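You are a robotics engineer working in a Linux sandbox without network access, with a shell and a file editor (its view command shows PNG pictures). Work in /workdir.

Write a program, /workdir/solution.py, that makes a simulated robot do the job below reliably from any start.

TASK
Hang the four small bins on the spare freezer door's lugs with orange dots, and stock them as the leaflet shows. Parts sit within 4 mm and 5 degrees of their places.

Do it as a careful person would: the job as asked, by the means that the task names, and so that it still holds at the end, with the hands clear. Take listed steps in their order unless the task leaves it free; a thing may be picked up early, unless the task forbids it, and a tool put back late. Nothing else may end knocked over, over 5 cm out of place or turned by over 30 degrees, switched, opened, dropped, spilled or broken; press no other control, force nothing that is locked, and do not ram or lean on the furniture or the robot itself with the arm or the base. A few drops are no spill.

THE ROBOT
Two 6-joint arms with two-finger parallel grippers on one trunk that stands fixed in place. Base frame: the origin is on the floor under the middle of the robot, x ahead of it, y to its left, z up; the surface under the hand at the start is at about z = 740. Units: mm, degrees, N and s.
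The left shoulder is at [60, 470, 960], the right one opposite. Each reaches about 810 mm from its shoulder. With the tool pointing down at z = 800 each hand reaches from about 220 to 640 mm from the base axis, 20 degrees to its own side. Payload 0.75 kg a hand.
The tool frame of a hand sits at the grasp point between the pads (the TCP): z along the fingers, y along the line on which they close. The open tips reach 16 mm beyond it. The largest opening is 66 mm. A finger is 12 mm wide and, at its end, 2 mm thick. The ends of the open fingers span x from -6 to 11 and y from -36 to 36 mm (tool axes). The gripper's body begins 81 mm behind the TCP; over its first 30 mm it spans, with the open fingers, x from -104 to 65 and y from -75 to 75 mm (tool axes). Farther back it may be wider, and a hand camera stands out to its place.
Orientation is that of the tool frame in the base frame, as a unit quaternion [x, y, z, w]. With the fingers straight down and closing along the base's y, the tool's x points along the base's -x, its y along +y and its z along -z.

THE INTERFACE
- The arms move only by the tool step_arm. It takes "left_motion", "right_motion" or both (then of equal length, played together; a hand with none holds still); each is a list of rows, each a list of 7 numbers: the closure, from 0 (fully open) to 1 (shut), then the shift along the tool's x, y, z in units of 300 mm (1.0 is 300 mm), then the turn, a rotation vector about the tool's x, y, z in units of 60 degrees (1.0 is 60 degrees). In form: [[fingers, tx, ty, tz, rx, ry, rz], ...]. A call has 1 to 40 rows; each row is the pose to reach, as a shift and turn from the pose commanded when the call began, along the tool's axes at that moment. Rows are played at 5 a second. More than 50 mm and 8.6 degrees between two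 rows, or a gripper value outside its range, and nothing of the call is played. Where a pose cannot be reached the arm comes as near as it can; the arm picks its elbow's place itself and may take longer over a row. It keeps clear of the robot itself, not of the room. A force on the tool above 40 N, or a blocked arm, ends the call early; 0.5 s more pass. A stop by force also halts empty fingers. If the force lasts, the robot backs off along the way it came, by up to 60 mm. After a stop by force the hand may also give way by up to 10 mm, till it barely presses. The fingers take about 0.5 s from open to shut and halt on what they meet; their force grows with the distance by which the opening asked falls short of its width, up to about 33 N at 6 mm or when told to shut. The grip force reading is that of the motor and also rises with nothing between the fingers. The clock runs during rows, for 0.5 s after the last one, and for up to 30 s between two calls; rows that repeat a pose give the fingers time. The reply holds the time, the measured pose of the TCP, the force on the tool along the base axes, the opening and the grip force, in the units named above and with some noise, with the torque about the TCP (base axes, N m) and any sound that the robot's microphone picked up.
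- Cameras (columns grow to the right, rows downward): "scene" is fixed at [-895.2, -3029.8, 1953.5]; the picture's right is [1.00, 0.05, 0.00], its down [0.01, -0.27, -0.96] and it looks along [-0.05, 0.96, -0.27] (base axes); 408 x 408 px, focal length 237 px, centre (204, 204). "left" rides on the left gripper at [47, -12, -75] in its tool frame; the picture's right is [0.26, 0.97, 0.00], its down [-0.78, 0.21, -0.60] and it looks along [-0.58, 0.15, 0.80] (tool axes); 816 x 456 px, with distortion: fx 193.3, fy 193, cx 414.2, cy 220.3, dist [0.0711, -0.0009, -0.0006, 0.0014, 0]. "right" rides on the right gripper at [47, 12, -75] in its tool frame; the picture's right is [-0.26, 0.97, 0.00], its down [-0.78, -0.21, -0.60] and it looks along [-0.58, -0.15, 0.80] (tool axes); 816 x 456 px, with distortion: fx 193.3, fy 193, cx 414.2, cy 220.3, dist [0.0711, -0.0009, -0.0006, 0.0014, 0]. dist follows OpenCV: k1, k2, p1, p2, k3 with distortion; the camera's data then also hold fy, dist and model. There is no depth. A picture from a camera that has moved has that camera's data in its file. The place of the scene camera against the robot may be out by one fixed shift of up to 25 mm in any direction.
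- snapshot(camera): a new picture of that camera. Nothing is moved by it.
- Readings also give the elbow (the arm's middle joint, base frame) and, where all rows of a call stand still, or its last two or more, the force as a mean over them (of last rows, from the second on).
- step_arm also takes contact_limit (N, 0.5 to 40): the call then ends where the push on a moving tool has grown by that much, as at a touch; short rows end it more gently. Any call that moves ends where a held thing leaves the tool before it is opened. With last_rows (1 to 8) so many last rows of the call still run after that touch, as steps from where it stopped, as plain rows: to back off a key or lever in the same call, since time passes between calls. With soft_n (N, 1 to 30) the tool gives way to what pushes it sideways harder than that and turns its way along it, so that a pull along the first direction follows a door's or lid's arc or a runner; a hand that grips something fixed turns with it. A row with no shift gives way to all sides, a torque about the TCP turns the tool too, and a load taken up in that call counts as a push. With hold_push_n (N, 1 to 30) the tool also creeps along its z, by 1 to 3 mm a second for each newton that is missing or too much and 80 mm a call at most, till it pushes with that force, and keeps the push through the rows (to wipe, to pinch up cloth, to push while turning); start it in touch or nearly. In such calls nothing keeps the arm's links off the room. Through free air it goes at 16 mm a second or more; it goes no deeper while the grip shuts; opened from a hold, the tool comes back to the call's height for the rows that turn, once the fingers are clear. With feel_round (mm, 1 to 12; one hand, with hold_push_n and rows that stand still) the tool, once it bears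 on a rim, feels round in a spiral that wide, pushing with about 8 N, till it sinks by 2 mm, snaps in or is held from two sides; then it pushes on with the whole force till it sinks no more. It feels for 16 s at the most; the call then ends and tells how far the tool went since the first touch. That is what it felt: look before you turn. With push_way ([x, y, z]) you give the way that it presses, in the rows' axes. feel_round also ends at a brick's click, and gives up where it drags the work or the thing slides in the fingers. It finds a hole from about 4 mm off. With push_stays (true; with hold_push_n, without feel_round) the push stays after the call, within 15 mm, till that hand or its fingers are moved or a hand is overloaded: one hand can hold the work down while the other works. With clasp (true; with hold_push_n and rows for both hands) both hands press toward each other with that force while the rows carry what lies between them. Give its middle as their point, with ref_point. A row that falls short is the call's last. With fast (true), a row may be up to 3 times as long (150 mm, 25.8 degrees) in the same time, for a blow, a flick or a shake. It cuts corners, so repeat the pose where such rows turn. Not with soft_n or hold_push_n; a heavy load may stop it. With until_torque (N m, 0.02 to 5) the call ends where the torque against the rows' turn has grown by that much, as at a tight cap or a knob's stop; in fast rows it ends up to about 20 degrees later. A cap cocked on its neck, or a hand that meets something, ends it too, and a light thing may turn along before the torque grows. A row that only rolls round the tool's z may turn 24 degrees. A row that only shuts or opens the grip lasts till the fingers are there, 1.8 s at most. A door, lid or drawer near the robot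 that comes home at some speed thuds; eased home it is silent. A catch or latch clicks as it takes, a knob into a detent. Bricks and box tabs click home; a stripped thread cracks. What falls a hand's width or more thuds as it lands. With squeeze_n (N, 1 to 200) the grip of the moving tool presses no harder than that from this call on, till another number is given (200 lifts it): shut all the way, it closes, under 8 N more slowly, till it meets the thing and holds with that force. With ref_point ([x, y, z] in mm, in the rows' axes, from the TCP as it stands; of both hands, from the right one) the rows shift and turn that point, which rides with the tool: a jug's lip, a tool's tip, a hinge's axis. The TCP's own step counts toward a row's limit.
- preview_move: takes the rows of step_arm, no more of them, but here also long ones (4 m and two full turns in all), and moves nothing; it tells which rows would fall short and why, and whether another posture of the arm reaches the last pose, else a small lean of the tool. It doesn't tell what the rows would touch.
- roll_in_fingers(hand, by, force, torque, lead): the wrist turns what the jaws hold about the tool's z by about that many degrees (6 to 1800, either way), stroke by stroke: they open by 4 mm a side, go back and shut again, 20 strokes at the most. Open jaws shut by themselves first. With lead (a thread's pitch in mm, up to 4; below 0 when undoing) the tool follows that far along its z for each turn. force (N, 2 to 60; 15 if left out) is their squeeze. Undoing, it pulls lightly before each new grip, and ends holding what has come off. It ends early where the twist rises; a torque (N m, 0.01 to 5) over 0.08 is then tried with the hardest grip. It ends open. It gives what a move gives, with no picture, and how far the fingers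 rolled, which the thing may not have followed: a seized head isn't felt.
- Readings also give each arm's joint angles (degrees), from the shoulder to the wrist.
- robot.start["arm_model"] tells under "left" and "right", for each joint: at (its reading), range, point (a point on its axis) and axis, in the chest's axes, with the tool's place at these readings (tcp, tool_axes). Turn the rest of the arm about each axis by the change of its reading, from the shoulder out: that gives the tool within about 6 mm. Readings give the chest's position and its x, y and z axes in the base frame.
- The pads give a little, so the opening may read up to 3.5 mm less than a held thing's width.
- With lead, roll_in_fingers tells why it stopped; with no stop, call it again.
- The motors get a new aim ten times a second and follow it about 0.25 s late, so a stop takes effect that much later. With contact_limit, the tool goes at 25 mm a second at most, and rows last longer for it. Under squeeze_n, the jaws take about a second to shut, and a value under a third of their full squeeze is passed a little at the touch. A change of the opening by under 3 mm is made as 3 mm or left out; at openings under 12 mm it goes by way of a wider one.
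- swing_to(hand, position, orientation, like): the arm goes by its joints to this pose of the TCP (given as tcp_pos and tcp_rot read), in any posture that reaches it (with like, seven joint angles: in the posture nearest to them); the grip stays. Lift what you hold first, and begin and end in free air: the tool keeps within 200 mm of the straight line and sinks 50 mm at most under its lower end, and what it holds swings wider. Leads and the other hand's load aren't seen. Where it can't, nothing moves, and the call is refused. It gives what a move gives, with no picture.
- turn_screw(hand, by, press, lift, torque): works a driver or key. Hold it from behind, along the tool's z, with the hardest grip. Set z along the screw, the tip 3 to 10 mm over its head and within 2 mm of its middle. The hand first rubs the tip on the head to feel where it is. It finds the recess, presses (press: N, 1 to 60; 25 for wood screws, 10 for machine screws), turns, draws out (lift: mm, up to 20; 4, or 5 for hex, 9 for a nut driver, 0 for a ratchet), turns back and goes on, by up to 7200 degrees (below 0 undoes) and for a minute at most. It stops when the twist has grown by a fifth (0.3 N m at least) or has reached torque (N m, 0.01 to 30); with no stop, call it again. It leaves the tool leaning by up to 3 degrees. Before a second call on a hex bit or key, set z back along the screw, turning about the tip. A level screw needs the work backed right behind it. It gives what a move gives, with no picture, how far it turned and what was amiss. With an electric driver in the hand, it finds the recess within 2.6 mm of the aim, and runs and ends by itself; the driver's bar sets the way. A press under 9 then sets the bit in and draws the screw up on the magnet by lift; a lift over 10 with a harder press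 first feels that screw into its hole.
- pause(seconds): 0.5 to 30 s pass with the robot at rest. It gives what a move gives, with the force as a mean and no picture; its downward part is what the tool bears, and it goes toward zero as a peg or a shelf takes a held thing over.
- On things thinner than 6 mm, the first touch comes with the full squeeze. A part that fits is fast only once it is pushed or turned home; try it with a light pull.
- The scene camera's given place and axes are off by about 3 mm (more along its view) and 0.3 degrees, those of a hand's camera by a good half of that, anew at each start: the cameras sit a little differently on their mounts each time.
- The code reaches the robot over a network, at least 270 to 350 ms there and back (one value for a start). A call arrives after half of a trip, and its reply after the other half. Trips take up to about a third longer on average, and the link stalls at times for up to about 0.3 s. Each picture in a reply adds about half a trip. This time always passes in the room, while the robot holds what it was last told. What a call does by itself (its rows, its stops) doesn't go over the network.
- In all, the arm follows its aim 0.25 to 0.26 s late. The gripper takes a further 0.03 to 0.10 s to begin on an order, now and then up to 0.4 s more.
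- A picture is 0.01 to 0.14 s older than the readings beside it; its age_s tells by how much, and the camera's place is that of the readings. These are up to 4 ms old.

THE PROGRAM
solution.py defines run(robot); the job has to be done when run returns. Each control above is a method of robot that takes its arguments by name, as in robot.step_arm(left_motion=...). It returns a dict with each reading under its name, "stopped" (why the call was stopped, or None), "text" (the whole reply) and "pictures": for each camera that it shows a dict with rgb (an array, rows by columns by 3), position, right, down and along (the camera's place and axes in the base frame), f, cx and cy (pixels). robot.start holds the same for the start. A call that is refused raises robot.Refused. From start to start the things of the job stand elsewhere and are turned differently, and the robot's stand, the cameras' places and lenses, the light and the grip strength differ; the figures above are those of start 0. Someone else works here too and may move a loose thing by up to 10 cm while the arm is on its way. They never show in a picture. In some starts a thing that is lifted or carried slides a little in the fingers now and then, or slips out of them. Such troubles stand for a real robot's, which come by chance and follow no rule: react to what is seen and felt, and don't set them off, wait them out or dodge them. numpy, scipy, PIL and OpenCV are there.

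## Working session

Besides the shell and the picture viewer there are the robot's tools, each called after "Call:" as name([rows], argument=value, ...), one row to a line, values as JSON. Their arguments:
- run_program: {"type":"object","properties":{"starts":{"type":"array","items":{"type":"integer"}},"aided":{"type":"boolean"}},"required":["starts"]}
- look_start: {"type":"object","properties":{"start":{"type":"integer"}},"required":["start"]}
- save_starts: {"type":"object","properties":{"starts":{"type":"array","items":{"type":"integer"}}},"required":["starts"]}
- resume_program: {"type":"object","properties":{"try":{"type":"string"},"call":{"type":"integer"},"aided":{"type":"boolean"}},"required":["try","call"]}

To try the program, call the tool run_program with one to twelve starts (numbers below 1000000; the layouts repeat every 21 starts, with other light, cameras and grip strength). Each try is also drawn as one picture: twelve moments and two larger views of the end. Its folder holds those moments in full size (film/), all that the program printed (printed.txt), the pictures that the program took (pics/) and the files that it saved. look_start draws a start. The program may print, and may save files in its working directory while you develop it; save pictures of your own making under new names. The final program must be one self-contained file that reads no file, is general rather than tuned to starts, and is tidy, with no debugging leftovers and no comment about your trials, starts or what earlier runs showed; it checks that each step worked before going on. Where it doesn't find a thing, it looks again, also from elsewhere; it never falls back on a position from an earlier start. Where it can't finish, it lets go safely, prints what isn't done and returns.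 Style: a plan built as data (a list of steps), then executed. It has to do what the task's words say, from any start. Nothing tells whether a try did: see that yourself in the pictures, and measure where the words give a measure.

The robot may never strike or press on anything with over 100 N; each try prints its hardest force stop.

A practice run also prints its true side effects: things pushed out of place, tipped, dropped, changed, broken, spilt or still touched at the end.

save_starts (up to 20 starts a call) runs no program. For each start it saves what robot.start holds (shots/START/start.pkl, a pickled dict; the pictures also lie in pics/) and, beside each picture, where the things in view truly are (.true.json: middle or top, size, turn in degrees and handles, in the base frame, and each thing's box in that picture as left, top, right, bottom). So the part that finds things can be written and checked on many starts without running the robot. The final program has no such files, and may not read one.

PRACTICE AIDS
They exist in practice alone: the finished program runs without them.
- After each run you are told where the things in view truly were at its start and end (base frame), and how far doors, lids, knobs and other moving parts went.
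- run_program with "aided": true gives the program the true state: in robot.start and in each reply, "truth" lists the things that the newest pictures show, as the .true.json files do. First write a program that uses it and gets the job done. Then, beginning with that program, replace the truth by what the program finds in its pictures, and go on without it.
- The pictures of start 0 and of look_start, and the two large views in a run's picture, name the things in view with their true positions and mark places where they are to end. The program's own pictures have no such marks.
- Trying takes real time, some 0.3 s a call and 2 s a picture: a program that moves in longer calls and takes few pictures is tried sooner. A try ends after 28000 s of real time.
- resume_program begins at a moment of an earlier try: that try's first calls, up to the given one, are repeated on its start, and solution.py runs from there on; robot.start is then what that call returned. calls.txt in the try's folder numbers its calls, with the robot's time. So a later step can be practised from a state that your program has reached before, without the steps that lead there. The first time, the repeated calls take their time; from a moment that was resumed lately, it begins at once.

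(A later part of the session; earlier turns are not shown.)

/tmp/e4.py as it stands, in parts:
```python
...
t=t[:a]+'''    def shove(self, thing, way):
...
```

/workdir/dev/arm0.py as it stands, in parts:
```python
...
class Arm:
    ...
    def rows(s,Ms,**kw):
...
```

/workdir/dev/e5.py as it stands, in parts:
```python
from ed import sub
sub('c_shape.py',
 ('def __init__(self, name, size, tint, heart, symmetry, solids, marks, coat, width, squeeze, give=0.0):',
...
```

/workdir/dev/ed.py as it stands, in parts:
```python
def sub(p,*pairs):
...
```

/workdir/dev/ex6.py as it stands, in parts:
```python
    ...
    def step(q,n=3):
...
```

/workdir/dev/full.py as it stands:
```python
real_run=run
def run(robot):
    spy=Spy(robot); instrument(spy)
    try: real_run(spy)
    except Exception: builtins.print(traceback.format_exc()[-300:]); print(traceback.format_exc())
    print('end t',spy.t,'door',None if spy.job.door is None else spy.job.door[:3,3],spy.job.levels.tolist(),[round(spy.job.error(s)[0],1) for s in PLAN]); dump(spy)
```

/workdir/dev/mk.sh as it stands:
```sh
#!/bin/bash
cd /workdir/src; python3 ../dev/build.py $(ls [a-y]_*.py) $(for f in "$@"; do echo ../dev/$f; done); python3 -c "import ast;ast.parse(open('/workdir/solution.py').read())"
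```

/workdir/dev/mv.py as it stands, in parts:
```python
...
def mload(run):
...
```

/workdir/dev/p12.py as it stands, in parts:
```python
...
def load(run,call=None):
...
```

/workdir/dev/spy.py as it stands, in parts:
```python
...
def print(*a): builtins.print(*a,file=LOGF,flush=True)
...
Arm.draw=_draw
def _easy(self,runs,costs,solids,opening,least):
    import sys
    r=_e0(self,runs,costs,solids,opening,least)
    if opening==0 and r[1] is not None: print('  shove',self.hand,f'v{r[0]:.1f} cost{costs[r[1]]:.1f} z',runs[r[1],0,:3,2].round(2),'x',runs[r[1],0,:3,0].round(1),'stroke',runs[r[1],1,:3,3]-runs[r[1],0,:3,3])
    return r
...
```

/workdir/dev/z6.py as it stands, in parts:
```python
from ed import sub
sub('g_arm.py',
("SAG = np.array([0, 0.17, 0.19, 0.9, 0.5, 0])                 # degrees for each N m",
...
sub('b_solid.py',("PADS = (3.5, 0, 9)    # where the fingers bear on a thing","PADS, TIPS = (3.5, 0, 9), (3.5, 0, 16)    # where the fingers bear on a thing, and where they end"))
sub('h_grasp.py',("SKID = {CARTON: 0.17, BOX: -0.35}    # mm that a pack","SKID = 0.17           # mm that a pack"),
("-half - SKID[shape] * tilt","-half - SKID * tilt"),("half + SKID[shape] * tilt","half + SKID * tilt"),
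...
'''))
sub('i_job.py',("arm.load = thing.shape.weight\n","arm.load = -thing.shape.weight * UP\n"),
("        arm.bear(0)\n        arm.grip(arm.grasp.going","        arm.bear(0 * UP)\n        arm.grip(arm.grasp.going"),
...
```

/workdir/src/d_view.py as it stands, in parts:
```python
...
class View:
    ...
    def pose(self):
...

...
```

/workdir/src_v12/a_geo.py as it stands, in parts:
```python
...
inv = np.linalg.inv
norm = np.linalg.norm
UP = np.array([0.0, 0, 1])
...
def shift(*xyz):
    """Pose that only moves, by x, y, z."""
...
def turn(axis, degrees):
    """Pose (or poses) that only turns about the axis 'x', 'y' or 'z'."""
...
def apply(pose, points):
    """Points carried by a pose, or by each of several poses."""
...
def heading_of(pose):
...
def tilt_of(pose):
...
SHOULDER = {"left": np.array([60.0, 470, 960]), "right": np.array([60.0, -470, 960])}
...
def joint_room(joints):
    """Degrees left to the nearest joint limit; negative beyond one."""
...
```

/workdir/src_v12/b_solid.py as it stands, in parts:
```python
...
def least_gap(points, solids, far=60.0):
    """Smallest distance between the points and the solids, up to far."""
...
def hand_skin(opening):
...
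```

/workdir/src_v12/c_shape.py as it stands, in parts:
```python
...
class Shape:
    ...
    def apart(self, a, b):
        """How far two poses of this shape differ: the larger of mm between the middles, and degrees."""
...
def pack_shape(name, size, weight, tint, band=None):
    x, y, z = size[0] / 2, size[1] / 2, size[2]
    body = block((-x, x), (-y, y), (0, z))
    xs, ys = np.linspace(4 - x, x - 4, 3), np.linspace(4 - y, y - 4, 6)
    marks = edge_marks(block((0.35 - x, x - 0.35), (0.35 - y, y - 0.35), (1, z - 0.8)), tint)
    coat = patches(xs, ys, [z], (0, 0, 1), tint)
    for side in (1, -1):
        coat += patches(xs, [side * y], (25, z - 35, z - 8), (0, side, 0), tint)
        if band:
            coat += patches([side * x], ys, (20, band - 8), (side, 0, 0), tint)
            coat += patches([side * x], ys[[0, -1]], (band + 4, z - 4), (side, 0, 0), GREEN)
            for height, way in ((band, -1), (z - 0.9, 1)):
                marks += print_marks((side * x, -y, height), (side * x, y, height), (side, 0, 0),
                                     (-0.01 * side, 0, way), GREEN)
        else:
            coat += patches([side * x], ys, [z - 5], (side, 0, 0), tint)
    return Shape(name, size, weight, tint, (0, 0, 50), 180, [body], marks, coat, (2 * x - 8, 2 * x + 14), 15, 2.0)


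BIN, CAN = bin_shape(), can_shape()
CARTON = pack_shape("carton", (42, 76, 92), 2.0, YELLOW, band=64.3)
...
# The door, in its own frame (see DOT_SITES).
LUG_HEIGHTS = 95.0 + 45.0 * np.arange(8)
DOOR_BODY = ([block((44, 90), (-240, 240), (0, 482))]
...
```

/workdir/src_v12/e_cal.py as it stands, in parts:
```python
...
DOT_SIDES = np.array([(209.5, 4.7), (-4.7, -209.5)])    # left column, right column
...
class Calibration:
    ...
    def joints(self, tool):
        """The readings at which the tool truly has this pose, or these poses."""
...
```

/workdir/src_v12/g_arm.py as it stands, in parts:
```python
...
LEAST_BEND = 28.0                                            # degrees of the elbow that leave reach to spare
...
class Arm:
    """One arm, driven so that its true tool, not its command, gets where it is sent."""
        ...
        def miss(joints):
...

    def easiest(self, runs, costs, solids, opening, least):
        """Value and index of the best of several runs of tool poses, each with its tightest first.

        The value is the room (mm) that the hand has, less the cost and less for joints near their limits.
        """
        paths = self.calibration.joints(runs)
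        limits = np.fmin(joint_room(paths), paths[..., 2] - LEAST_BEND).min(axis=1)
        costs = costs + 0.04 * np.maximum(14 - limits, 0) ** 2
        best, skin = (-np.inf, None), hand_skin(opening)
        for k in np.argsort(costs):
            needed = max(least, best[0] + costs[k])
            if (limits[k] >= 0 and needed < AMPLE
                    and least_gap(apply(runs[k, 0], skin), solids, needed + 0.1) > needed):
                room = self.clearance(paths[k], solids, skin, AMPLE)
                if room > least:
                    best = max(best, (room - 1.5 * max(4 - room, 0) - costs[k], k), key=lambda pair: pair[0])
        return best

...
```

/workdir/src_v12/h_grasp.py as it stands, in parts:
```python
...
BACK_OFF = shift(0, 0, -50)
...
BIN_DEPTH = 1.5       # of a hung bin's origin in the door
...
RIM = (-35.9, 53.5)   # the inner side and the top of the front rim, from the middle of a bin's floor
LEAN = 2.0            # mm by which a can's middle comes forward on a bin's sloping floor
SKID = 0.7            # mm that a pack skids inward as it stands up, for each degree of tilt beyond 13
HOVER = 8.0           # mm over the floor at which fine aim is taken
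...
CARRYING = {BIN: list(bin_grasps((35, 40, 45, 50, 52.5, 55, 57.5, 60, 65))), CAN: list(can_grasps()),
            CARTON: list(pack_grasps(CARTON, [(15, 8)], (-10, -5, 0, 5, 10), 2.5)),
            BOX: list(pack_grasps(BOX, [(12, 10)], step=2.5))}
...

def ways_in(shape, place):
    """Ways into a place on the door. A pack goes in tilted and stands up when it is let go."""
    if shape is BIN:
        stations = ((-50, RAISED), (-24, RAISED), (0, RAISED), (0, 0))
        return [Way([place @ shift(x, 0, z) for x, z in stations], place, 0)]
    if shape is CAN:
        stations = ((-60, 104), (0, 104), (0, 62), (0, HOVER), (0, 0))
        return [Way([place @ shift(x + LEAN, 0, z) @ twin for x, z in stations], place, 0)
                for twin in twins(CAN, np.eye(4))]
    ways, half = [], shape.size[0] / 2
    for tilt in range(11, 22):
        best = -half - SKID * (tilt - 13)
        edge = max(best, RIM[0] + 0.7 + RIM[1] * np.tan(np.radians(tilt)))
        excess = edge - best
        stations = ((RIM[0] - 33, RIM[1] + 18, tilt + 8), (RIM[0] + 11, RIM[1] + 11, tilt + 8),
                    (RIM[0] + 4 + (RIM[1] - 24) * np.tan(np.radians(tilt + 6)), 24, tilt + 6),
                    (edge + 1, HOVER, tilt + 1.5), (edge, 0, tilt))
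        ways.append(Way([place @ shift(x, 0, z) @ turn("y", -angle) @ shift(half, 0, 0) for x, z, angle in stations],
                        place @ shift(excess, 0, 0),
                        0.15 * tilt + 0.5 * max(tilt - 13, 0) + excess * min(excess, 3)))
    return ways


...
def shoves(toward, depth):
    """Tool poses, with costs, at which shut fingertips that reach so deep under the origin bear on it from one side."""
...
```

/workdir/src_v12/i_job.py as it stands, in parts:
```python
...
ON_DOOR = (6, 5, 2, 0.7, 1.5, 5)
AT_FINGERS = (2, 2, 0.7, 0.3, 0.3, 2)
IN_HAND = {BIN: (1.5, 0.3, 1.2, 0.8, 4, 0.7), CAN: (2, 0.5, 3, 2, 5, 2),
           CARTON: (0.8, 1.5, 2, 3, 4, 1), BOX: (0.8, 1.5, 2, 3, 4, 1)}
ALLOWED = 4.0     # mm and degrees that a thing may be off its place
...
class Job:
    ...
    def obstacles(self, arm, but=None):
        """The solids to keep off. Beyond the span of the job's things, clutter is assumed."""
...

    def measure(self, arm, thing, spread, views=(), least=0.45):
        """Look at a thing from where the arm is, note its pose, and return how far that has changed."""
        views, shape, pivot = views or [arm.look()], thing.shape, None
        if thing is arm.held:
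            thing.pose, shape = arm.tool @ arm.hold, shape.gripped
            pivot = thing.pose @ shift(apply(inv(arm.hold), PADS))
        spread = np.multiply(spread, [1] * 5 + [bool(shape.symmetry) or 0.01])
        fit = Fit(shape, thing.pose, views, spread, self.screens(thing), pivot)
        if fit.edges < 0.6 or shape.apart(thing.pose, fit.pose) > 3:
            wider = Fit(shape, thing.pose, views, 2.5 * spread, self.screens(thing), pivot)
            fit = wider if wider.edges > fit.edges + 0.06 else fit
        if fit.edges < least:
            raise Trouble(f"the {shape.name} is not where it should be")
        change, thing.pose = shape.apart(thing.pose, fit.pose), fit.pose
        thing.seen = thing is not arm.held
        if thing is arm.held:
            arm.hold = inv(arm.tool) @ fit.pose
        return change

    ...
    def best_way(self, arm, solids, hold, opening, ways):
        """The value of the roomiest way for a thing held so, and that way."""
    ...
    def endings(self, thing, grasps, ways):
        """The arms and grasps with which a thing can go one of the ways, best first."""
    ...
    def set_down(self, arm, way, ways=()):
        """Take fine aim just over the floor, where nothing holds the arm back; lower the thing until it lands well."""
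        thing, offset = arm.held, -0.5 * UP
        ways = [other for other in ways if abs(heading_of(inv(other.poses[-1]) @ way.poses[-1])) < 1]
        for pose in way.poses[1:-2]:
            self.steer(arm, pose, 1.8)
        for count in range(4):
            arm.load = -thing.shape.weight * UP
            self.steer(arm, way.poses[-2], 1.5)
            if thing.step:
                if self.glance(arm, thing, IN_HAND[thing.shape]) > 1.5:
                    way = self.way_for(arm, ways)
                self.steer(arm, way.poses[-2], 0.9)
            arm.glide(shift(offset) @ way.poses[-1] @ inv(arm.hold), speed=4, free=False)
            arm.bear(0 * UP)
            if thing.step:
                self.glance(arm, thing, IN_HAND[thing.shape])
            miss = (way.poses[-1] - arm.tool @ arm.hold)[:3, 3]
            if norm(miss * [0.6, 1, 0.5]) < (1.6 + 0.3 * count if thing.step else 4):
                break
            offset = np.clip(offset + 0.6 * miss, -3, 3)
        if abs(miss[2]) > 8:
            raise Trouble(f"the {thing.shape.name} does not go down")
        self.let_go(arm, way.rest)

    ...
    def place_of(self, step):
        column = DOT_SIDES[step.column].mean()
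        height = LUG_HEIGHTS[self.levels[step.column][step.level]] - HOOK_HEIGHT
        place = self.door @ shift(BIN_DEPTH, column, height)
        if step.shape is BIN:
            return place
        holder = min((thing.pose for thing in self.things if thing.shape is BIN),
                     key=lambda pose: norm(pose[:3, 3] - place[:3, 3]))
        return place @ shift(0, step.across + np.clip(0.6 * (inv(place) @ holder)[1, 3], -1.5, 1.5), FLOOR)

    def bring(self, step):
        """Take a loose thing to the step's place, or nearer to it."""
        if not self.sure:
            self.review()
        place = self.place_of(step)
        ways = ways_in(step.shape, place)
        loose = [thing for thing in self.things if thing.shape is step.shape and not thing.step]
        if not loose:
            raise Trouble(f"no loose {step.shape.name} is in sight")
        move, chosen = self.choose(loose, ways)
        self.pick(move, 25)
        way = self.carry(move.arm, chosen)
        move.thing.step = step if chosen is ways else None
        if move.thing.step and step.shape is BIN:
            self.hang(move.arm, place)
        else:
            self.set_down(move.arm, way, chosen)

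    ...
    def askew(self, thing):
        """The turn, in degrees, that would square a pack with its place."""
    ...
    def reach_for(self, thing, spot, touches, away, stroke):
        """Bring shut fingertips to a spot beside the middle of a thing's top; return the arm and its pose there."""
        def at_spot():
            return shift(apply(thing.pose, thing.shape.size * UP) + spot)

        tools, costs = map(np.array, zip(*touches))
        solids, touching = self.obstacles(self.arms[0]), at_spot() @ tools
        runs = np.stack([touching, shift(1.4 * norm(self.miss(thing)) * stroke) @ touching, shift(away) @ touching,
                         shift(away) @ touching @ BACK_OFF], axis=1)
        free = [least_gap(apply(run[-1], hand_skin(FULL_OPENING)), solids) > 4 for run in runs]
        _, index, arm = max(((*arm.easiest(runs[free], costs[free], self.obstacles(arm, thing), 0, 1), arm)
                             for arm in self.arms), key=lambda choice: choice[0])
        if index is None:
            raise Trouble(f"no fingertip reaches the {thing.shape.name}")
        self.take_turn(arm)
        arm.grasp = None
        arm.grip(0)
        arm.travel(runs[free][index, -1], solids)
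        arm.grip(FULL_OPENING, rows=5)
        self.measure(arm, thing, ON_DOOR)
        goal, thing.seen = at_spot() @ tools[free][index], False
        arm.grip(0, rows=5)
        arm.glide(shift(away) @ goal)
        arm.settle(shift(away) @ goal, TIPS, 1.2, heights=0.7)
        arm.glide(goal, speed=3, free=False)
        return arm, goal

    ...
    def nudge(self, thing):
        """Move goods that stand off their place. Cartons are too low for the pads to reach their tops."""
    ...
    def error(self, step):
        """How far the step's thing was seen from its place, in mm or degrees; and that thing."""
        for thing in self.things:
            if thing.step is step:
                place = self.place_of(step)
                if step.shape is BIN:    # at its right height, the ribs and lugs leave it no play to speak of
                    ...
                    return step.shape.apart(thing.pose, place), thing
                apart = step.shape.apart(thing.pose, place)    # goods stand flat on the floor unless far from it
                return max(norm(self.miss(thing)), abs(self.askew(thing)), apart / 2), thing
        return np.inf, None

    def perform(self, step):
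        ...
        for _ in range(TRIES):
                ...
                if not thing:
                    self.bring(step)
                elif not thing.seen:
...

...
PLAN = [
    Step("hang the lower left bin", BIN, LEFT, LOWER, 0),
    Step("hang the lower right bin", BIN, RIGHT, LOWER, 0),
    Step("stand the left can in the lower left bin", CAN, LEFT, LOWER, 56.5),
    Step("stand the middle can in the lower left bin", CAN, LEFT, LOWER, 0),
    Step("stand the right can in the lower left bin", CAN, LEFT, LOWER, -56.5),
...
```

```bash
cd /workdir/dev; export PYTHONPATH=$PYTHONPATH:../src; python3 - <<'E'
from ed import sub
sub('c_shape.py',("15, 2.0)","15, 2.4)"))
sub('h_grasp.py',('''def ways_in(shape, place):
    """Ways into a place on the door. A pack goes in tilted and stands up when it is let go."""''',
'''def ways_in(shape, place, setbacks):
    """Ways into a place on the door.

    A pack goes in tilted and stands up when it is let go. A steep one lands too deep, and a carton is hard to
    draw back from there, so it goes in steeply only after setbacks.
    """'''),
("for tilt in range(11, 22):","for tilt in range(11, np.clip(16 + 2 * setbacks, 18 if shape is CARTON else 22, 22)):"),
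("LEAN = 2.0            # mm by which a can's middle comes forward on a bin's sloping floor\n",
 "SLOPE = 1.5           # degrees by which the floor of a hung bin falls toward its front\nLEAN = 2.0            # mm by which a can's middle comes forward on that floor\n"))
sub('i_job.py',
("AT_FINGERS = (2, 2, 0.7, 0.3, 0.3, 2)\n","AT_FINGERS = (2, 2, 0.7, 0.3, 0.3, 2)\nIN_BIN = (1, 0.5, 0.7)    # the height and the two tilts of goods that stand in a bin\n"),
("""        spread = np.multiply(spread, [1] * 5 + [bool(shape.symmetry) or 0.01])
""","""        elif thing.step and shape is not BIN:
            thing.pose, spread = self.standing(thing), spread[:2] + IN_BIN + spread[5:]
        spread = np.multiply(spread, [1] * 5 + [bool(shape.symmetry) or 0.01])
"""),
("""    def measure(self, arm,""",'''    def standing(self, thing):
        """The pose of goods that stand on their bin's floor, where they were last seen."""
        middle = shift((self.place_of(thing.step) @ thing.shape.middle)[:3, 3] - self.miss(thing))
        return middle @ turn("y", -SLOPE) @ turn("z", heading_of(thing.pose)) @ inv(thing.shape.middle)

    def measure(self, arm,'''),
("        column = DOT_SIDES[step.column].mean()\n",""),
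("shift(BIN_DEPTH, column, height)","shift(BIN_DEPTH, COLUMNS[step.column], height)"),
("def bring(self, step):","def bring(self, step, setbacks):"),
("ways_in(step.shape, place)","ways_in(step.shape, place, setbacks)"),
("self.bring(step)","self.bring(step, setbacks.total())"),
("""                apart = step.shape.apart(thing.pose, place)    # goods stand flat on the floor unless far from it
                return max(norm(self.miss(thing)), abs(self.askew(thing)), apart / 2), thing""",
"""                return max(norm(self.miss(thing)), abs(self.askew(thing))), thing"""))
sub('c_shape.py',("LUG_HEIGHTS = 95.0","COLUMNS = (107.5, -107.5)    # the middles between the ribs, left and right\nLUG_HEIGHTS = 95.0"))
E
cat > p17.py <<'E'
from p12 import *
import g_arm
class Stop(Exception): pass
def probe(job,thing):
    got=[]
    e0=Arm.easiest
    def easy(self,runs,*a):
        r=e0(self,runs,*a); got.append((r[0],self.hand,None if r[1] is None else self.calibration.joints(runs[r[1]])[:,2].min(),None if r[1] is None else runs[r[1],0,:3,2])); return r
    Arm.easiest=easy
    def stop(*a): raise Stop
    job.take_turn=stop
    try: job.nudge(thing)
    except (Stop,Trouble): pass
    Arm.easiest=e0; thing.nudges=0
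    v,h,j,z=max(got,key=lambda g:g[0]); return f'{h[0]} v{v:.0f} j{j:.0f}' if j else '--'
if __name__=='__main__':
  for run,call in ('047_start22',389),('047_start25',489),('047_start27',364),('047_start24',543):
    job=load(run,call); c=[t for t in job.things if t.step is PLAN[6]][0]; place=job.place_of(PLAN[6])
    print(run,(job.arms[1].calibration.base@shift(SHOULDER['right']))[:3,3]-job.door[:3,3]+[626,116,740])
    for lb in 28,24,21:
        g_arm.LEAST_BEND=lb; out=[]
        for off in (3,0),(5,0),(7,0),(9,0),(12,0),(0,3),(0,-3):
            c.pose=place@shift(*off,0); out.append(f'{off}: '+probe(job,c))
        print(' ',lb,' | '.join(out))
E
python3 p17.py
```

```text
047_start22 [  44.2 -472.3  960. ]
  28 (3, 0): -- | (5, 0): -- | (7, 0): -- | (9, 0): -- | (12, 0): -- | (0, 3): -- | (0, -3): r v-4 j64
  24 (3, 0): r v-13 j27 | (5, 0): r v-17 j25 | (7, 0): -- | (9, 0): -- | (12, 0): -- | (0, 3): -- | (0, -3): r v-4 j64
  21 (3, 0): r v-12 j27 | (5, 0): r v-15 j25 | (7, 0): r v-21 j22 | (9, 0): -- | (12, 0): -- | (0, 3): -- | (0, -3): r v-4 j64
047_start25 [  59.2 -470.1  958.9]
  28 (3, 0): r v-9 j40 | (5, 0): r v-11 j38 | (7, 0): r v-16 j37 | (9, 0): -- | (12, 0): -- | (0, 3): -- | (0, -3): r v-5 j69
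  24 (3, 0): r v-8 j29 | (5, 0): r v-11 j27 | (7, 0): r v-16 j37 | (9, 0): -- | (12, 0): -- | (0, 3): -- | (0, -3): r v-5 j69
  21 (3, 0): r v-7 j29 | (5, 0): r v-9 j27 | (7, 0): r v-16 j37 | (9, 0): -- | (12, 0): -- | (0, 3): -- | (0, -3): r v-5 j69
047_start27 [  63.8 -472.9  957.9]
  28 (3, 0): r v-9 j41 | (5, 0): r v-11 j40 | (7, 0): r v-16 j38 | (9, 0): -- | (12, 0): -- | (0, 3): -- | (0, -3): r v-4 j70
  24 (3, 0): r v-7 j31 | (5, 0): r v-10 j29 | (7, 0): r v-16 j38 | (9, 0): -- | (12, 0): -- | (0, 3): -- | (0, -3): r v-4 j70
  21 (3, 0): r v-6 j31 | (5, 0): r v-9 j29 | (7, 0): r v-16 j38 | (9, 0): -- | (12, 0): -- | (0, 3): -- | (0, -3): r v-4 j70
047_start24 [  65.1 -466.4  961.2]
  28 (3, 0): r v-6 j36 | (5, 0): r v-9 j35 | (7, 0): r v-15 j42 | (9, 0): -- | (12, 0): -- | (0, 3): -- | (0, -3): r v-6 j66
  24 (3, 0): r v-5 j36 | (5, 0): r v-7 j35 | (7, 0): r v-15 j42 | (9, 0): -- | (12, 0): -- | (0, 3): -- | (0, -3): r v-6 j66
  21 (3, 0): r v-5 j36 | (5, 0): r v-7 j35 | (7, 0): r v-15 j42 | (9, 0): -- | (12, 0): -- | (0, 3): -- | (0, -3): r v-6 j66
```

```bash
cd /workdir/dev; awk '/^# stand the right carton/{f=1} /^# hang the upper left/{f=0} f' ../runs/047_start25/log.txt | cut -c1-150 | sed 's/  */ /g' | head -50;  awk '/^# stand the right carton/{f=1} /^# hang the upper left/{f=0} f' ../runs/047_start22/log.txt | cut -c1-150 | sed 's/  */ /g' | head -30
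```

```text
# stand the right carton in the lower right bin t890 call378
 move right v11.3 from[ 399. -233.] hd3 tcp[-0. -2. 80.] z[ 0. 0. -1.] x[-0. -1. -0.]
 383 pick true[ 399. -233. 790.] yaw3 tilt0/0 err[ 0.2 1.3 -0.1] dyaw-0.1 tilt0.0 e0.80 c0.90 n58 op63.7 d1.0
 385 pick true[ 399. -233. 790.] yaw3 tilt0/0 err[0. 0.8 0.2] dyaw0.0 tilt0.1 e0.79 c0.90 n55 op63.7 d0.6
 388 pick true[ 396. -233. 812.] yaw3 tilt1/0 err[-0.1 0.8 -0.1] dyaw-0.3 tilt0.9 e0.71 c0.88 n45 op39.8 d0.6
 391 carry true[ 414. -129. 820.] yaw0 tilt0/0 err[0.2 1. 0.4] dyaw0.5 tilt0.8 e0.79 c0.88 n45 op39.8 d0.8
 397 check true[ 415. -128. 790.] yaw0 tilt0/0 err[ 0.2 0.7 -0. ] dyaw0.2 tilt0.0 e0.92 c0.90 n58 op63.8 d0.6
 move left v-0.1 from[ 415. -127.] hd0 tcp[-4. 13. 96.] z[ 0.2 -0.6 -0.7] x[ 0.2 0.8 -0.6]
 402 pick true[ 415. -128. 790.] yaw0 tilt0/0 err[-1. 0.4 0.4] dyaw0.8 tilt0.0 e0.92 c0.71 n96 op65.7 d1.3
 settle 1 tries miss 1.6 [1.5 0.5 0.3] bias [-0.1 -0.1 0.3 0.4 -0.3 -0.3]
 405 pick true[ 415. -128. 790.] yaw0 tilt0/0 err[-0.8 0.7 0.1] dyaw1.6 tilt0.1 e0.75 c0.84 n64 op65.7 d0.9
 408 pick true[ 416. -129. 810.] yaw1 tilt2/2 err[-0.9 1.2 0.2] dyaw-0.0 tilt2.3 e0.84 c0.83 n58 op42.3 d2.4
 411 carry true[562. -34. 960.] yaw0 tilt23/9 err[-0.2 -0.4 0.6] dyaw0.2 tilt23.4 e0.93 c0.70 n63 op42.3 d1.4
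 418 set_down true[615. -33. 903.] yaw0 tilt16/9 err[-0.1 -1.2 0.7] dyaw-0.5 tilt16.9 e0.87 c0.62 n51 op42.3 d0.2
 settle 6 tries miss 1.0 [-0.3 -0.6 1.8] bias [-0. -0.6 0.9 0.3 -0.9 -0.1]
 428 set_down true[617. -33. 889.] yaw0 tilt15/7 err[ 0.6 -1.1 1. ] dyaw0.7 tilt15.4 e0.87 c0.57 n47 op42.1 d0.4
 432 set_down true[615. -32. 897.] yaw0 tilt17/10 err[-0. -1.5 0.1] dyaw-0.6 tilt17.3 e0.87 c0.62 n49 op42.1 d0.5
 settle 4 tries miss 0.8 [ 0.6 -0.3 -2.4] bias [-0. -0.5 0.7 0.2 -0.8 -0.1]
 440 set_down true[614. -33. 898.] yaw0 tilt15/8 err[-0.6 -2. 0.6] dyaw-0.1 tilt15.4 e0.80 c0.58 n49 op42.1 d0.1
 443 set_down true[616. -33. 899.] yaw0 tilt16/9 err[-0.7 -1.2 0.7] dyaw0.1 tilt16.7 e0.88 c0.61 n50 op42.1 d0.2
 settle 3 tries miss 0.4 [-0.7 0.1 0.3] bias [-0.1 -0.6 0.9 0.2 -0.7 -0.2]
 450 set_down true[616. -30. 890.] yaw0 tilt15/8 err[ 0. -1.8 0.4] dyaw0.2 tilt15.3 e0.81 c0.56 n46 op42.1 d0.4
 down true[616. -30. 890.] yaw0 tilt15/8 err[ 0. -1.8 0.4] dyaw0.2 tilt15.3 j3 30
 WATCH 453 carton [630. -30. 887.] -90.0 2 14
 open true[630. -30. 887.] yaw0 tilt2/1 err[-13.2 -3.6 7.4] dyaw0.3 tilt15.6 j3 30
 455 check true[630. -30. 887.] yaw0 tilt2/1 err[-0.1 0.2 0.1] dyaw0.0 tilt2.1 e0.82 c0.52 n84 op64.1 d4.3
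 455 check-nb true[626. 50. 887.] yaw1 tilt2/1 err[ 0.3 1.1 -0. ] dyaw0.2 tilt2.3 FAILED op64.1 
 shove right v-6.9 cost14.5 z [ 0.8 0.1 -0.5] x [-0.5 -0.1 -0.9] stroke [-2. -0. -1.7]
 460 reach_for true[630. -30. 887.] yaw0 tilt2/1 err[-1.4 0.4 1.2] dyaw0.5 tilt2.8 e0.57 c0.38 n104 op65.9 d1.7
 settle 6 tries miss 1.7 [-0.1 -1. -1.7] bias [ 0.1 0.2 0. 0.1 -0.1 -0. ]
 471 shove true[630. -30. 887.] yaw0 tilt2/1 err[-0.7 -0.1 0.4] dyaw0.2 tilt2.9 e0.65 c0.49 n62 op0.0 d1.2
 473 shove true[630. -30. 887.] yaw0 tilt2/1 err[-0.6 -0.3 0.1] dyaw0.0 tilt3.0 e0.65 c0.58 n62 op0.0 d0.4
 475 shove true[630. -30. 887.] yaw0 tilt2/1 err[-0.8 0.2 0.3] dyaw-0.0 tilt3.0 e0.65 c0.57 n62 op0.0 d0.5
 477 shove true[630. -30. 886.] yaw0 tilt2/1 err[-0.6 -0.1 0.7] dyaw-0.0 tilt3.1 e0.63 c0.57 n64 op0.0 d0.7
 479 shove true[629. -31. 887.] yaw0 tilt2/1 err[-0.2 0.6 0.5] dyaw-0.3 tilt3.1 e0.69 c0.57 n62 op0.0 d1.1
 481 shove true[629. -31. 887.] yaw0 tilt2/1 err[-0.5 0.8 0.4] dyaw-0.3 tilt3.1 e0.68 c0.57 n63 op0.0 d0.3
 483 shove true[629. -31. 886.] yaw0 tilt2/1 err[-0.1 0.6 0.6] dyaw-0.4 tilt3.2 e0.67 c0.56 n63 op0.0 d0.9
 485 shove true[629. -31. 886.] yaw0 tilt2/2 err[-0.3 0.2 0.3] dyaw-0.5 tilt3.2 e0.71 c0.57 n63 op0.0 d0.5
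 489 check true[629. -31. 887.] yaw0 tilt2/1 err[-1.1 0.1 0.4] dyaw-0.6 tilt2.8 e0.80 c0.62 n108 op65.5 d1.3
 489 check-nb true[626. 50. 887.] yaw1 tilt2/1 err[-1.3 -0.7 0.4] dyaw0.4 tilt2.5 e0.77 c0.53 n72 op65.5 d2.4
To stand the right carton in the lower right bin: no fingertip reaches the carton.
To stand the right carton in the lower right bin: no fingertip reaches the carton.
To stand the right carton in the lower right bin: no fingertip reaches the carton.
# stand the right carton in the lower right bin t759 call324
 move right v11.1 from[ 399. -233.] hd3 tcp[-0. -2. 80.] z[ 0. 0. -1.] x[-0. -1. -0.]
 328 pick true[ 399. -233. 790.] yaw3 tilt0/0 err[-0.5 0.1 0.2] dyaw-0.0 tilt0.0 e0.82 c0.90 n58 op63.8 d0.8
 330 pick true[ 399. -233. 790.] yaw3 tilt0/0 err[-1.1 0.5 0. ] dyaw0.1 tilt0.1 e0.79 c0.90 n55 op63.8 d0.7
 334 pick true[ 401. -233. 813.] yaw3 tilt0/0 err[-1.3 0.8 -0.1] dyaw0.0 tilt0.4 e0.71 c0.88 n45 op39.7 d0.7
 337 carry true[ 415. -112. 819.] yaw0 tilt1/1 err[-1.1 0.4 -0.1] dyaw-0.1 tilt0.7 e0.73 c0.88 n45 op39.7 d0.4
 344 check true[ 417. -109. 790.] yaw-1 tilt0/0 err[-0.6 0.5 -0.1] dyaw0.4 tilt0.0 e0.86 c0.90 n58 op63.5 d2.1
 move left v-5.6 from[ 416. -108.] hd-1 tcp[-4. 14. 96.] z[ 0.2 -0.7 -0.7] x[ 0.2 0.7 -0.7]
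 349 pick true[ 417. -109. 790.] yaw-1 tilt0/0 err[-0.1 0.6 0.1] dyaw0.6 tilt0.0 e0.92 c0.91 n90 op66.1 d0.6
 351 pick true[ 417. -109. 790.] yaw-1 tilt0/0 err[0. 0.8 0.1] dyaw1.3 tilt0.2 e0.89 c0.84 n53 op66.1 d0.7
 356 pick true[ 418. -109. 815.] yaw-1 tilt5/3 err[ 0.4 0. -0.9] dyaw1.7 tilt4.9 e0.84 c0.85 n44 op41.8 d5.1
 359 carry true[556. -31. 957.] yaw-1 tilt28/11 err[ 0.7 -0.5 0.7] dyaw0.5 tilt28.2 e0.91 c0.73 n42 op41.8 d0.8
 365 set_down true[615. -34. 898.] yaw-1 tilt21/10 err[ 0.5 -0.5 0.5] dyaw1.0 tilt21.6 e0.88 c0.61 n31 op41.8 d0.4
 settle 6 tries miss 2.6 [-0.4 -0.9 6.9] bias [ 0.1 -0.1 -0.1 -0. -0. 0.2]
 375 set_down true[614. -32. 895.] yaw0 tilt21/12 err[ 0.1 -1.6 0.6] dyaw-0.4 tilt21.3 e0.85 c0.65 n30 op41.2 d1.4
 378 set_down true[614. -32. 898.] yaw0 tilt21/11 err[ 0.4 -0.8 0.5] dyaw-0.0 tilt21.4 e0.86 c0.66 n30 op41.2 d0.3
 384 set_down true[616. -32. 891.] yaw-1 tilt22/10 err[ 0.1 -1. 0.5] dyaw0.3 tilt21.8 e0.67 c0.61 n30 op40.9 d1.9
 down true[616. -32. 891.] yaw-1 tilt22/10 err[ 0.1 -1. 0.5] dyaw0.3 tilt21.8 j3 22
 WATCH 387 carton [636. -31. 887.] -91.0 2 20
 open true[636. -31. 887.] yaw-1 tilt2/2 err[-18.1 -2.4 12.1] dyaw0.4 tilt22.2 j3 17
 389 check true[636. -31. 887.] yaw-1 tilt2/2 err[-0. -0.1 0. ] dyaw-0.1 tilt2.1 e0.86 c0.56 n101 op63.8 d3.0
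 389 check-nb true[627. 52. 887.] yaw1 tilt2/1 err[0.5 0.5 0.2] dyaw-0.1 tilt2.2 FAILED op63.8 
To stand the right carton in the lower right bin: no fingertip reaches the carton.
To stand the right carton in the lower right bin: no fingertip reaches the carton.
To stand the right carton in the lower right bin: no fingertip reaches the carton.
To stand the right carton in the lower right bin: no fingertip reaches the carton.
```

```bash
cd /workdir/dev; export PYTHONPATH=$PYTHONPATH:../src; python3 - <<'E'
from ed import sub
sub('g_arm.py',("def easiest(self, runs, costs, solids, opening, least):","def easiest(self, runs, costs, solids, opening, least, bend=LEAST_BEND):"),
("paths[..., 2] - LEAST_BEND)","paths[..., 2] - bend)"))
sub('i_job.py',("""        runs = np.stack([touching, shift(1.4 * norm(self.miss(thing)) * stroke) @ touching, shift(away) @ touching,
                         shift(away) @ touching @ BACK_OFF], axis=1)""",
"""        runs = np.stack([touching, shift(1.4 * min(norm(self.miss(thing)), 5) * stroke) @ touching,
                         shift(away) @ touching, shift(away) @ touching @ BACK_OFF], axis=1)"""),
("self.obstacles(arm, thing), 0, 1), arm)","self.obstacles(arm, thing), 0, 1, 21), arm)"),
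("""        for count in range(4):
            arm.load""","""        for count in range(6):
            arm.load"""),("(1.6 + 0.3 * count if thing.step else 4)","(1.5 + 0.2 * count if thing.step else 4)"))
E
sed -i 's/def _easy(self,runs,costs,solids,opening,least):/def _easy(self,runs,costs,solids,opening,least,*a):/; s/r=_e0(self,runs,costs,solids,opening,least)/r=_e0(self,runs,costs,solids,opening,least,*a)/' spy.py
sed -i 's/for lb in 28,24,21/for lb in 28,/' p17.py; python3 p17.py
cat > p18.py <<'E'
from p12 import *
job=load('047_start25',489); c=[t for t in job.things if t.step is PLAN[6]][0]; place=job.place_of(PLAN[6]); arm=job.arms[1]
for off in 7,9,12:
    c.pose=place@shift(off,0,0); toward=np.array([-1.,0,0]); rows=[]
    for tool,cost in shoves(toward,2.5):
        t=shift(apply(c.pose,CARTON.size*UP)-21*toward)@tool
        runs=np.array([t,shift(7*(0.3*toward-0.25*UP))@t,shift(7*UP)@t,shift(7*UP)@t@BACK_OFF]); j=arm.calibration.joints(runs)
        if joint_room(j).min()<0: continue
        sol=job.obstacles(arm,c)
        gaps=[min(least_gap(apply(r,hand_skin(0)),[s]) for r in runs) for s in sol]; k=np.argmin(gaps)
        rows.append((gaps[k],j[:,2].min(),cost,t[:3,2],t[:3,0],sol[k].corners.min(0),least_gap(apply(runs[-1],hand_skin(66)),job.obstacles(arm))))
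    for r in sorted(rows,key=lambda r:-r[0])[:4]: print(off,*[np.round(x,1) for x in r])
E
python3 p18.py
```

```text
047_start22 [  44.2 -472.3  960. ]
  28 (3, 0): r v-12 j27 | (5, 0): r v-15 j25 | (7, 0): r v-21 j22 | (9, 0): -- | (12, 0): -- | (0, 3): -- | (0, -3): r v-4 j64
047_start25 [  59.2 -470.1  958.9]
  28 (3, 0): r v-7 j29 | (5, 0): r v-9 j27 | (7, 0): r v-16 j37 | (9, 0): -- | (12, 0): -- | (0, 3): -- | (0, -3): r v-5 j69
047_start27 [  63.8 -472.9  957.9]
  28 (3, 0): r v-6 j31 | (5, 0): r v-9 j29 | (7, 0): r v-16 j38 | (9, 0): -- | (12, 0): -- | (0, 3): -- | (0, -3): r v-4 j70
047_start24 [  65.1 -466.4  961.2]
  28 (3, 0): r v-5 j36 | (5, 0): r v-7 j35 | (7, 0): r v-15 j42 | (9, 0): -- | (12, 0): -- | (0, 3): -- | (0, -3): r v-6 j66
7 2.5 25.2 11.0 [ 0.8  0.1 -0.6] [-0.6 -0.1 -0.8] [ 670. -120.  740.] 3.3
7 2.1 37.2 14.5 [ 0.9  0.2 -0.5] [-0.5 -0.1 -0.9] [ 670. -120.  740.] 5.0
7 1.9 46.6 15.0 [ 0.8  0.3 -0.5] [-0.5 -0.2 -0.9] [ 670. -120.  740.] -2.8
7 0.7 38.3 11.5 [ 0.8  0.3 -0.6] [-0.5 -0.2 -0.8] [ 626. -104.  740.] -3.8
9 0.5 22.6 11.0 [ 0.8  0.1 -0.6] [-0.6 -0.1 -0.8] [ 670. -120.  740.] 3.1
9 0.1 35.9 14.5 [ 0.9  0.2 -0.5] [-0.5 -0.1 -0.9] [ 670. -120.  740.] 3.3
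9 -0.0 49.7 15.0 [ 0.8  0.4 -0.5] [-0.4 -0.2 -0.9] [ 626. -104.  740.] -8.5
9 -0.1 45.7 15.0 [ 0.8  0.3 -0.5] [-0.5 -0.2 -0.9] [ 670. -120.  740.] -3.1
12 -2.9 33.9 14.5 [ 0.9  0.2 -0.5] [-0.5 -0.1 -0.9] [ 670. -120.  740.] 1.8
12 -3.0 48.3 15.0 [ 0.8  0.4 -0.5] [-0.4 -0.2 -0.9] [ 626. -104.  740.] -8.5
12 -3.1 44.2 15.0 [ 0.8  0.3 -0.5] [-0.5 -0.2 -0.9] [ 670. -120.  740.] -5.3
12 -3.2 40.1 11.6 [ 0.7  0.4 -0.6] [-0.5 -0.3 -0.8] [ 626. -104.  740.] -8.8
```

```bash
cd /workdir/dev; export PYTHONPATH=$PYTHONPATH:../src; cat > p19.py <<'E'
from p12 import *
for run,call in ('047_start22',324),('047_start21',381),('047_start23',482):
  job=load(run,call); place=job.place_of(PLAN[6]); c=[t for t in job.things if t.shape is CARTON and not t.step][0]
  print(run,[(a.calibration.base@shift(SHOULDER[a.hand]))[:3,3]-job.door[:3,3]+[626,116,740] for a in job.arms])
  for sb in 0,2:
    ways=ways_in(CARTON,place,sb); E=job.endings(c,CARRYING,ways)
    for arm in job.arms:
      for v,a,g,w in [e for e in E if e[1] is arm][:2]:
        out=[]
        for slide in -3,-2,-1,0,1,2,3,5:
            hold=inv(g.lifted)@shift(0,0,85)@turn('y',-slide)@shift(0,0,-85)
            vv,ww=job.best_way(arm,job.obstacles(arm,c),hold,g.going,ways); out.append(f'{slide}:{tilt_of(ww.poses[-1]):.0f}' if ww else f'{slide}:--')
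        print('  ',sb,arm.hand,f'v{v:.1f} tilt{tilt_of(w.poses[-1]):.0f}',g.pose[:3,2].round(2),*out)
E
python3 p19.py
```

```text
047_start22 [array([ 54.2, 469.2, 960.2]), array([  44.2, -472.3,  960. ])]
   0 left v-5.2 tilt15 [ 0.2 -0.7 -0.7] -3:14 -2:14 -1:15 0:15 1:16 2:17 3:-- 5:--
   0 left v-5.8 tilt15 [ 0.2 -0.7 -0.7] -3:14 -2:14 -1:14 0:15 1:15 2:16 3:17 5:--
   0 right v-28.6 tilt17 [ 0.2  0.5 -0.9] -3:15 -2:15 -1:16 0:17 1:-- 2:-- 3:-- 5:--
   0 right v-28.9 tilt16 [ 0.2  0.4 -0.9] -3:14 -2:15 -1:16 0:16 1:17 2:-- 3:-- 5:--
   2 left v-5.2 tilt15 [ 0.2 -0.7 -0.7] -3:14 -2:14 -1:15 0:15 1:16 2:17 3:18 5:19
   2 left v-5.8 tilt15 [ 0.2 -0.7 -0.7] -3:14 -2:14 -1:14 0:15 1:15 2:16 3:17 5:18
   2 right v-28.2 tilt18 [ 0.2  0.4 -0.9] -3:15 -2:16 -1:17 0:18 1:18 2:19 3:-- 5:--
   2 right v-28.6 tilt17 [ 0.2  0.5 -0.9] -3:15 -2:15 -1:16 0:17 1:18 2:19 3:19 5:--
047_start21 [array([ 48.5, 468.7, 958. ]), array([  64.2, -470.3,  961.2])]
   0 left v-10.0 tilt15 [ 0.2 -0.7 -0.7] -3:14 -2:14 -1:15 0:15 1:16 2:17 3:-- 5:--
   0 left v-12.1 tilt15 [ 0.2 -0.7 -0.7] -3:14 -2:14 -1:14 0:15 1:15 2:16 3:17 5:--
   0 right v-6.9 tilt15 [ 0.2  0.4 -0.9] -3:14 -2:14 -1:14 0:15 1:15 2:16 3:17 5:--
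   0 right v-8.4 tilt15 [ 0.2  0.3 -0.9] -3:14 -2:14 -1:14 0:15 1:15 2:16 3:17 5:--
   2 left v-10.0 tilt15 [ 0.2 -0.7 -0.7] -3:14 -2:14 -1:15 0:15 1:16 2:17 3:18 5:19
   2 left v-12.1 tilt15 [ 0.2 -0.7 -0.7] -3:14 -2:14 -1:14 0:15 1:15 2:16 3:17 5:18
   2 right v-6.9 tilt15 [ 0.2  0.4 -0.9] -3:14 -2:14 -1:14 0:15 1:15 2:16 3:17 5:19
   2 right v-8.4 tilt15 [ 0.2  0.3 -0.9] -3:14 -2:14 -1:14 0:15 1:15 2:16 3:17 5:19
047_start23 [array([ 55.1, 470.4, 960.4]), array([  61.5, -467.6,  960.2])]
   0 left v-5.7 tilt15 [ 0.2 -0.7 -0.7] -3:14 -2:14 -1:15 0:15 1:16 2:17 3:-- 5:--
   0 left v-5.9 tilt15 [ 0.2 -0.7 -0.7] -3:14 -2:14 -1:15 0:15 1:15 2:16 3:17 5:--
   0 right v-8.1 tilt15 [ 0.2  0.4 -0.9] -3:14 -2:14 -1:14 0:15 1:15 2:16 3:17 5:--
   0 right v-9.6 tilt15 [ 0.2  0.3 -0.9] -3:14 -2:14 -1:15 0:15 1:16 2:17 3:-- 5:--
   2 left v-5.7 tilt15 [ 0.2 -0.7 -0.7] -3:14 -2:14 -1:15 0:15 1:16 2:17 3:18 5:19
   2 left v-5.9 tilt15 [ 0.2 -0.7 -0.7] -3:14 -2:14 -1:15 0:15 1:15 2:16 3:17 5:18
   2 right v-8.1 tilt15 [ 0.2  0.4 -0.9] -3:14 -2:14 -1:14 0:15 1:15 2:16 3:17 5:18
   2 right v-9.6 tilt15 [ 0.2  0.3 -0.9] -3:14 -2:14 -1:15 0:15 1:16 2:17 3:18 5:--
```

```bash
cd /workdir/dev; export PYTHONPATH=$PYTHONPATH:../src; ./mk.sh base.py spy.py full.py; python3 - <<'E'
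from p12 import *
import mv
job=load('047_start24',543); c=[t for t in job.things if t.step is PLAN[6]][0]
M=[m for m in mv.mload('047_start24') if m['n'] in (493,496,501,511,520,541)]
for m in M:
    c.pose=m['guess']; arm=job.arms[m['hand']=='right']
    try: d=job.measure(arm,c,m['spread'],[m['view']]); print(m['n'],d,apply(c.pose,CARTON.middle[:3,3])-[0,-14,0],tilt_of(c.pose),job.error(PLAN[6])[0])
    except Trouble as t: print(m['n'],t)
E
```

```text
493 6.30127448220554 [623.4 -31.5 886.9] 1.7288931885382428 5.077410476980131
496 6.4213828492537655 [623.4 -31.3 886.7] 2.0998169798136885 5.224708824939786
501 1.1536784035742562 [622.5 -31.3 886.5] 1.924911689991351 6.006650698173354
511 3.9047342271716583 [622.4 -31.2 886.7] 1.4543553853795999 6.13017859707187
520 0.9084986022995594 [621.7 -31.2 886.8] 1.2539269642827975 6.6926958859801555
541 3.264895909493599 [622.1 -31.1 886.6] 1.4760380074605548 6.385123351877773
```

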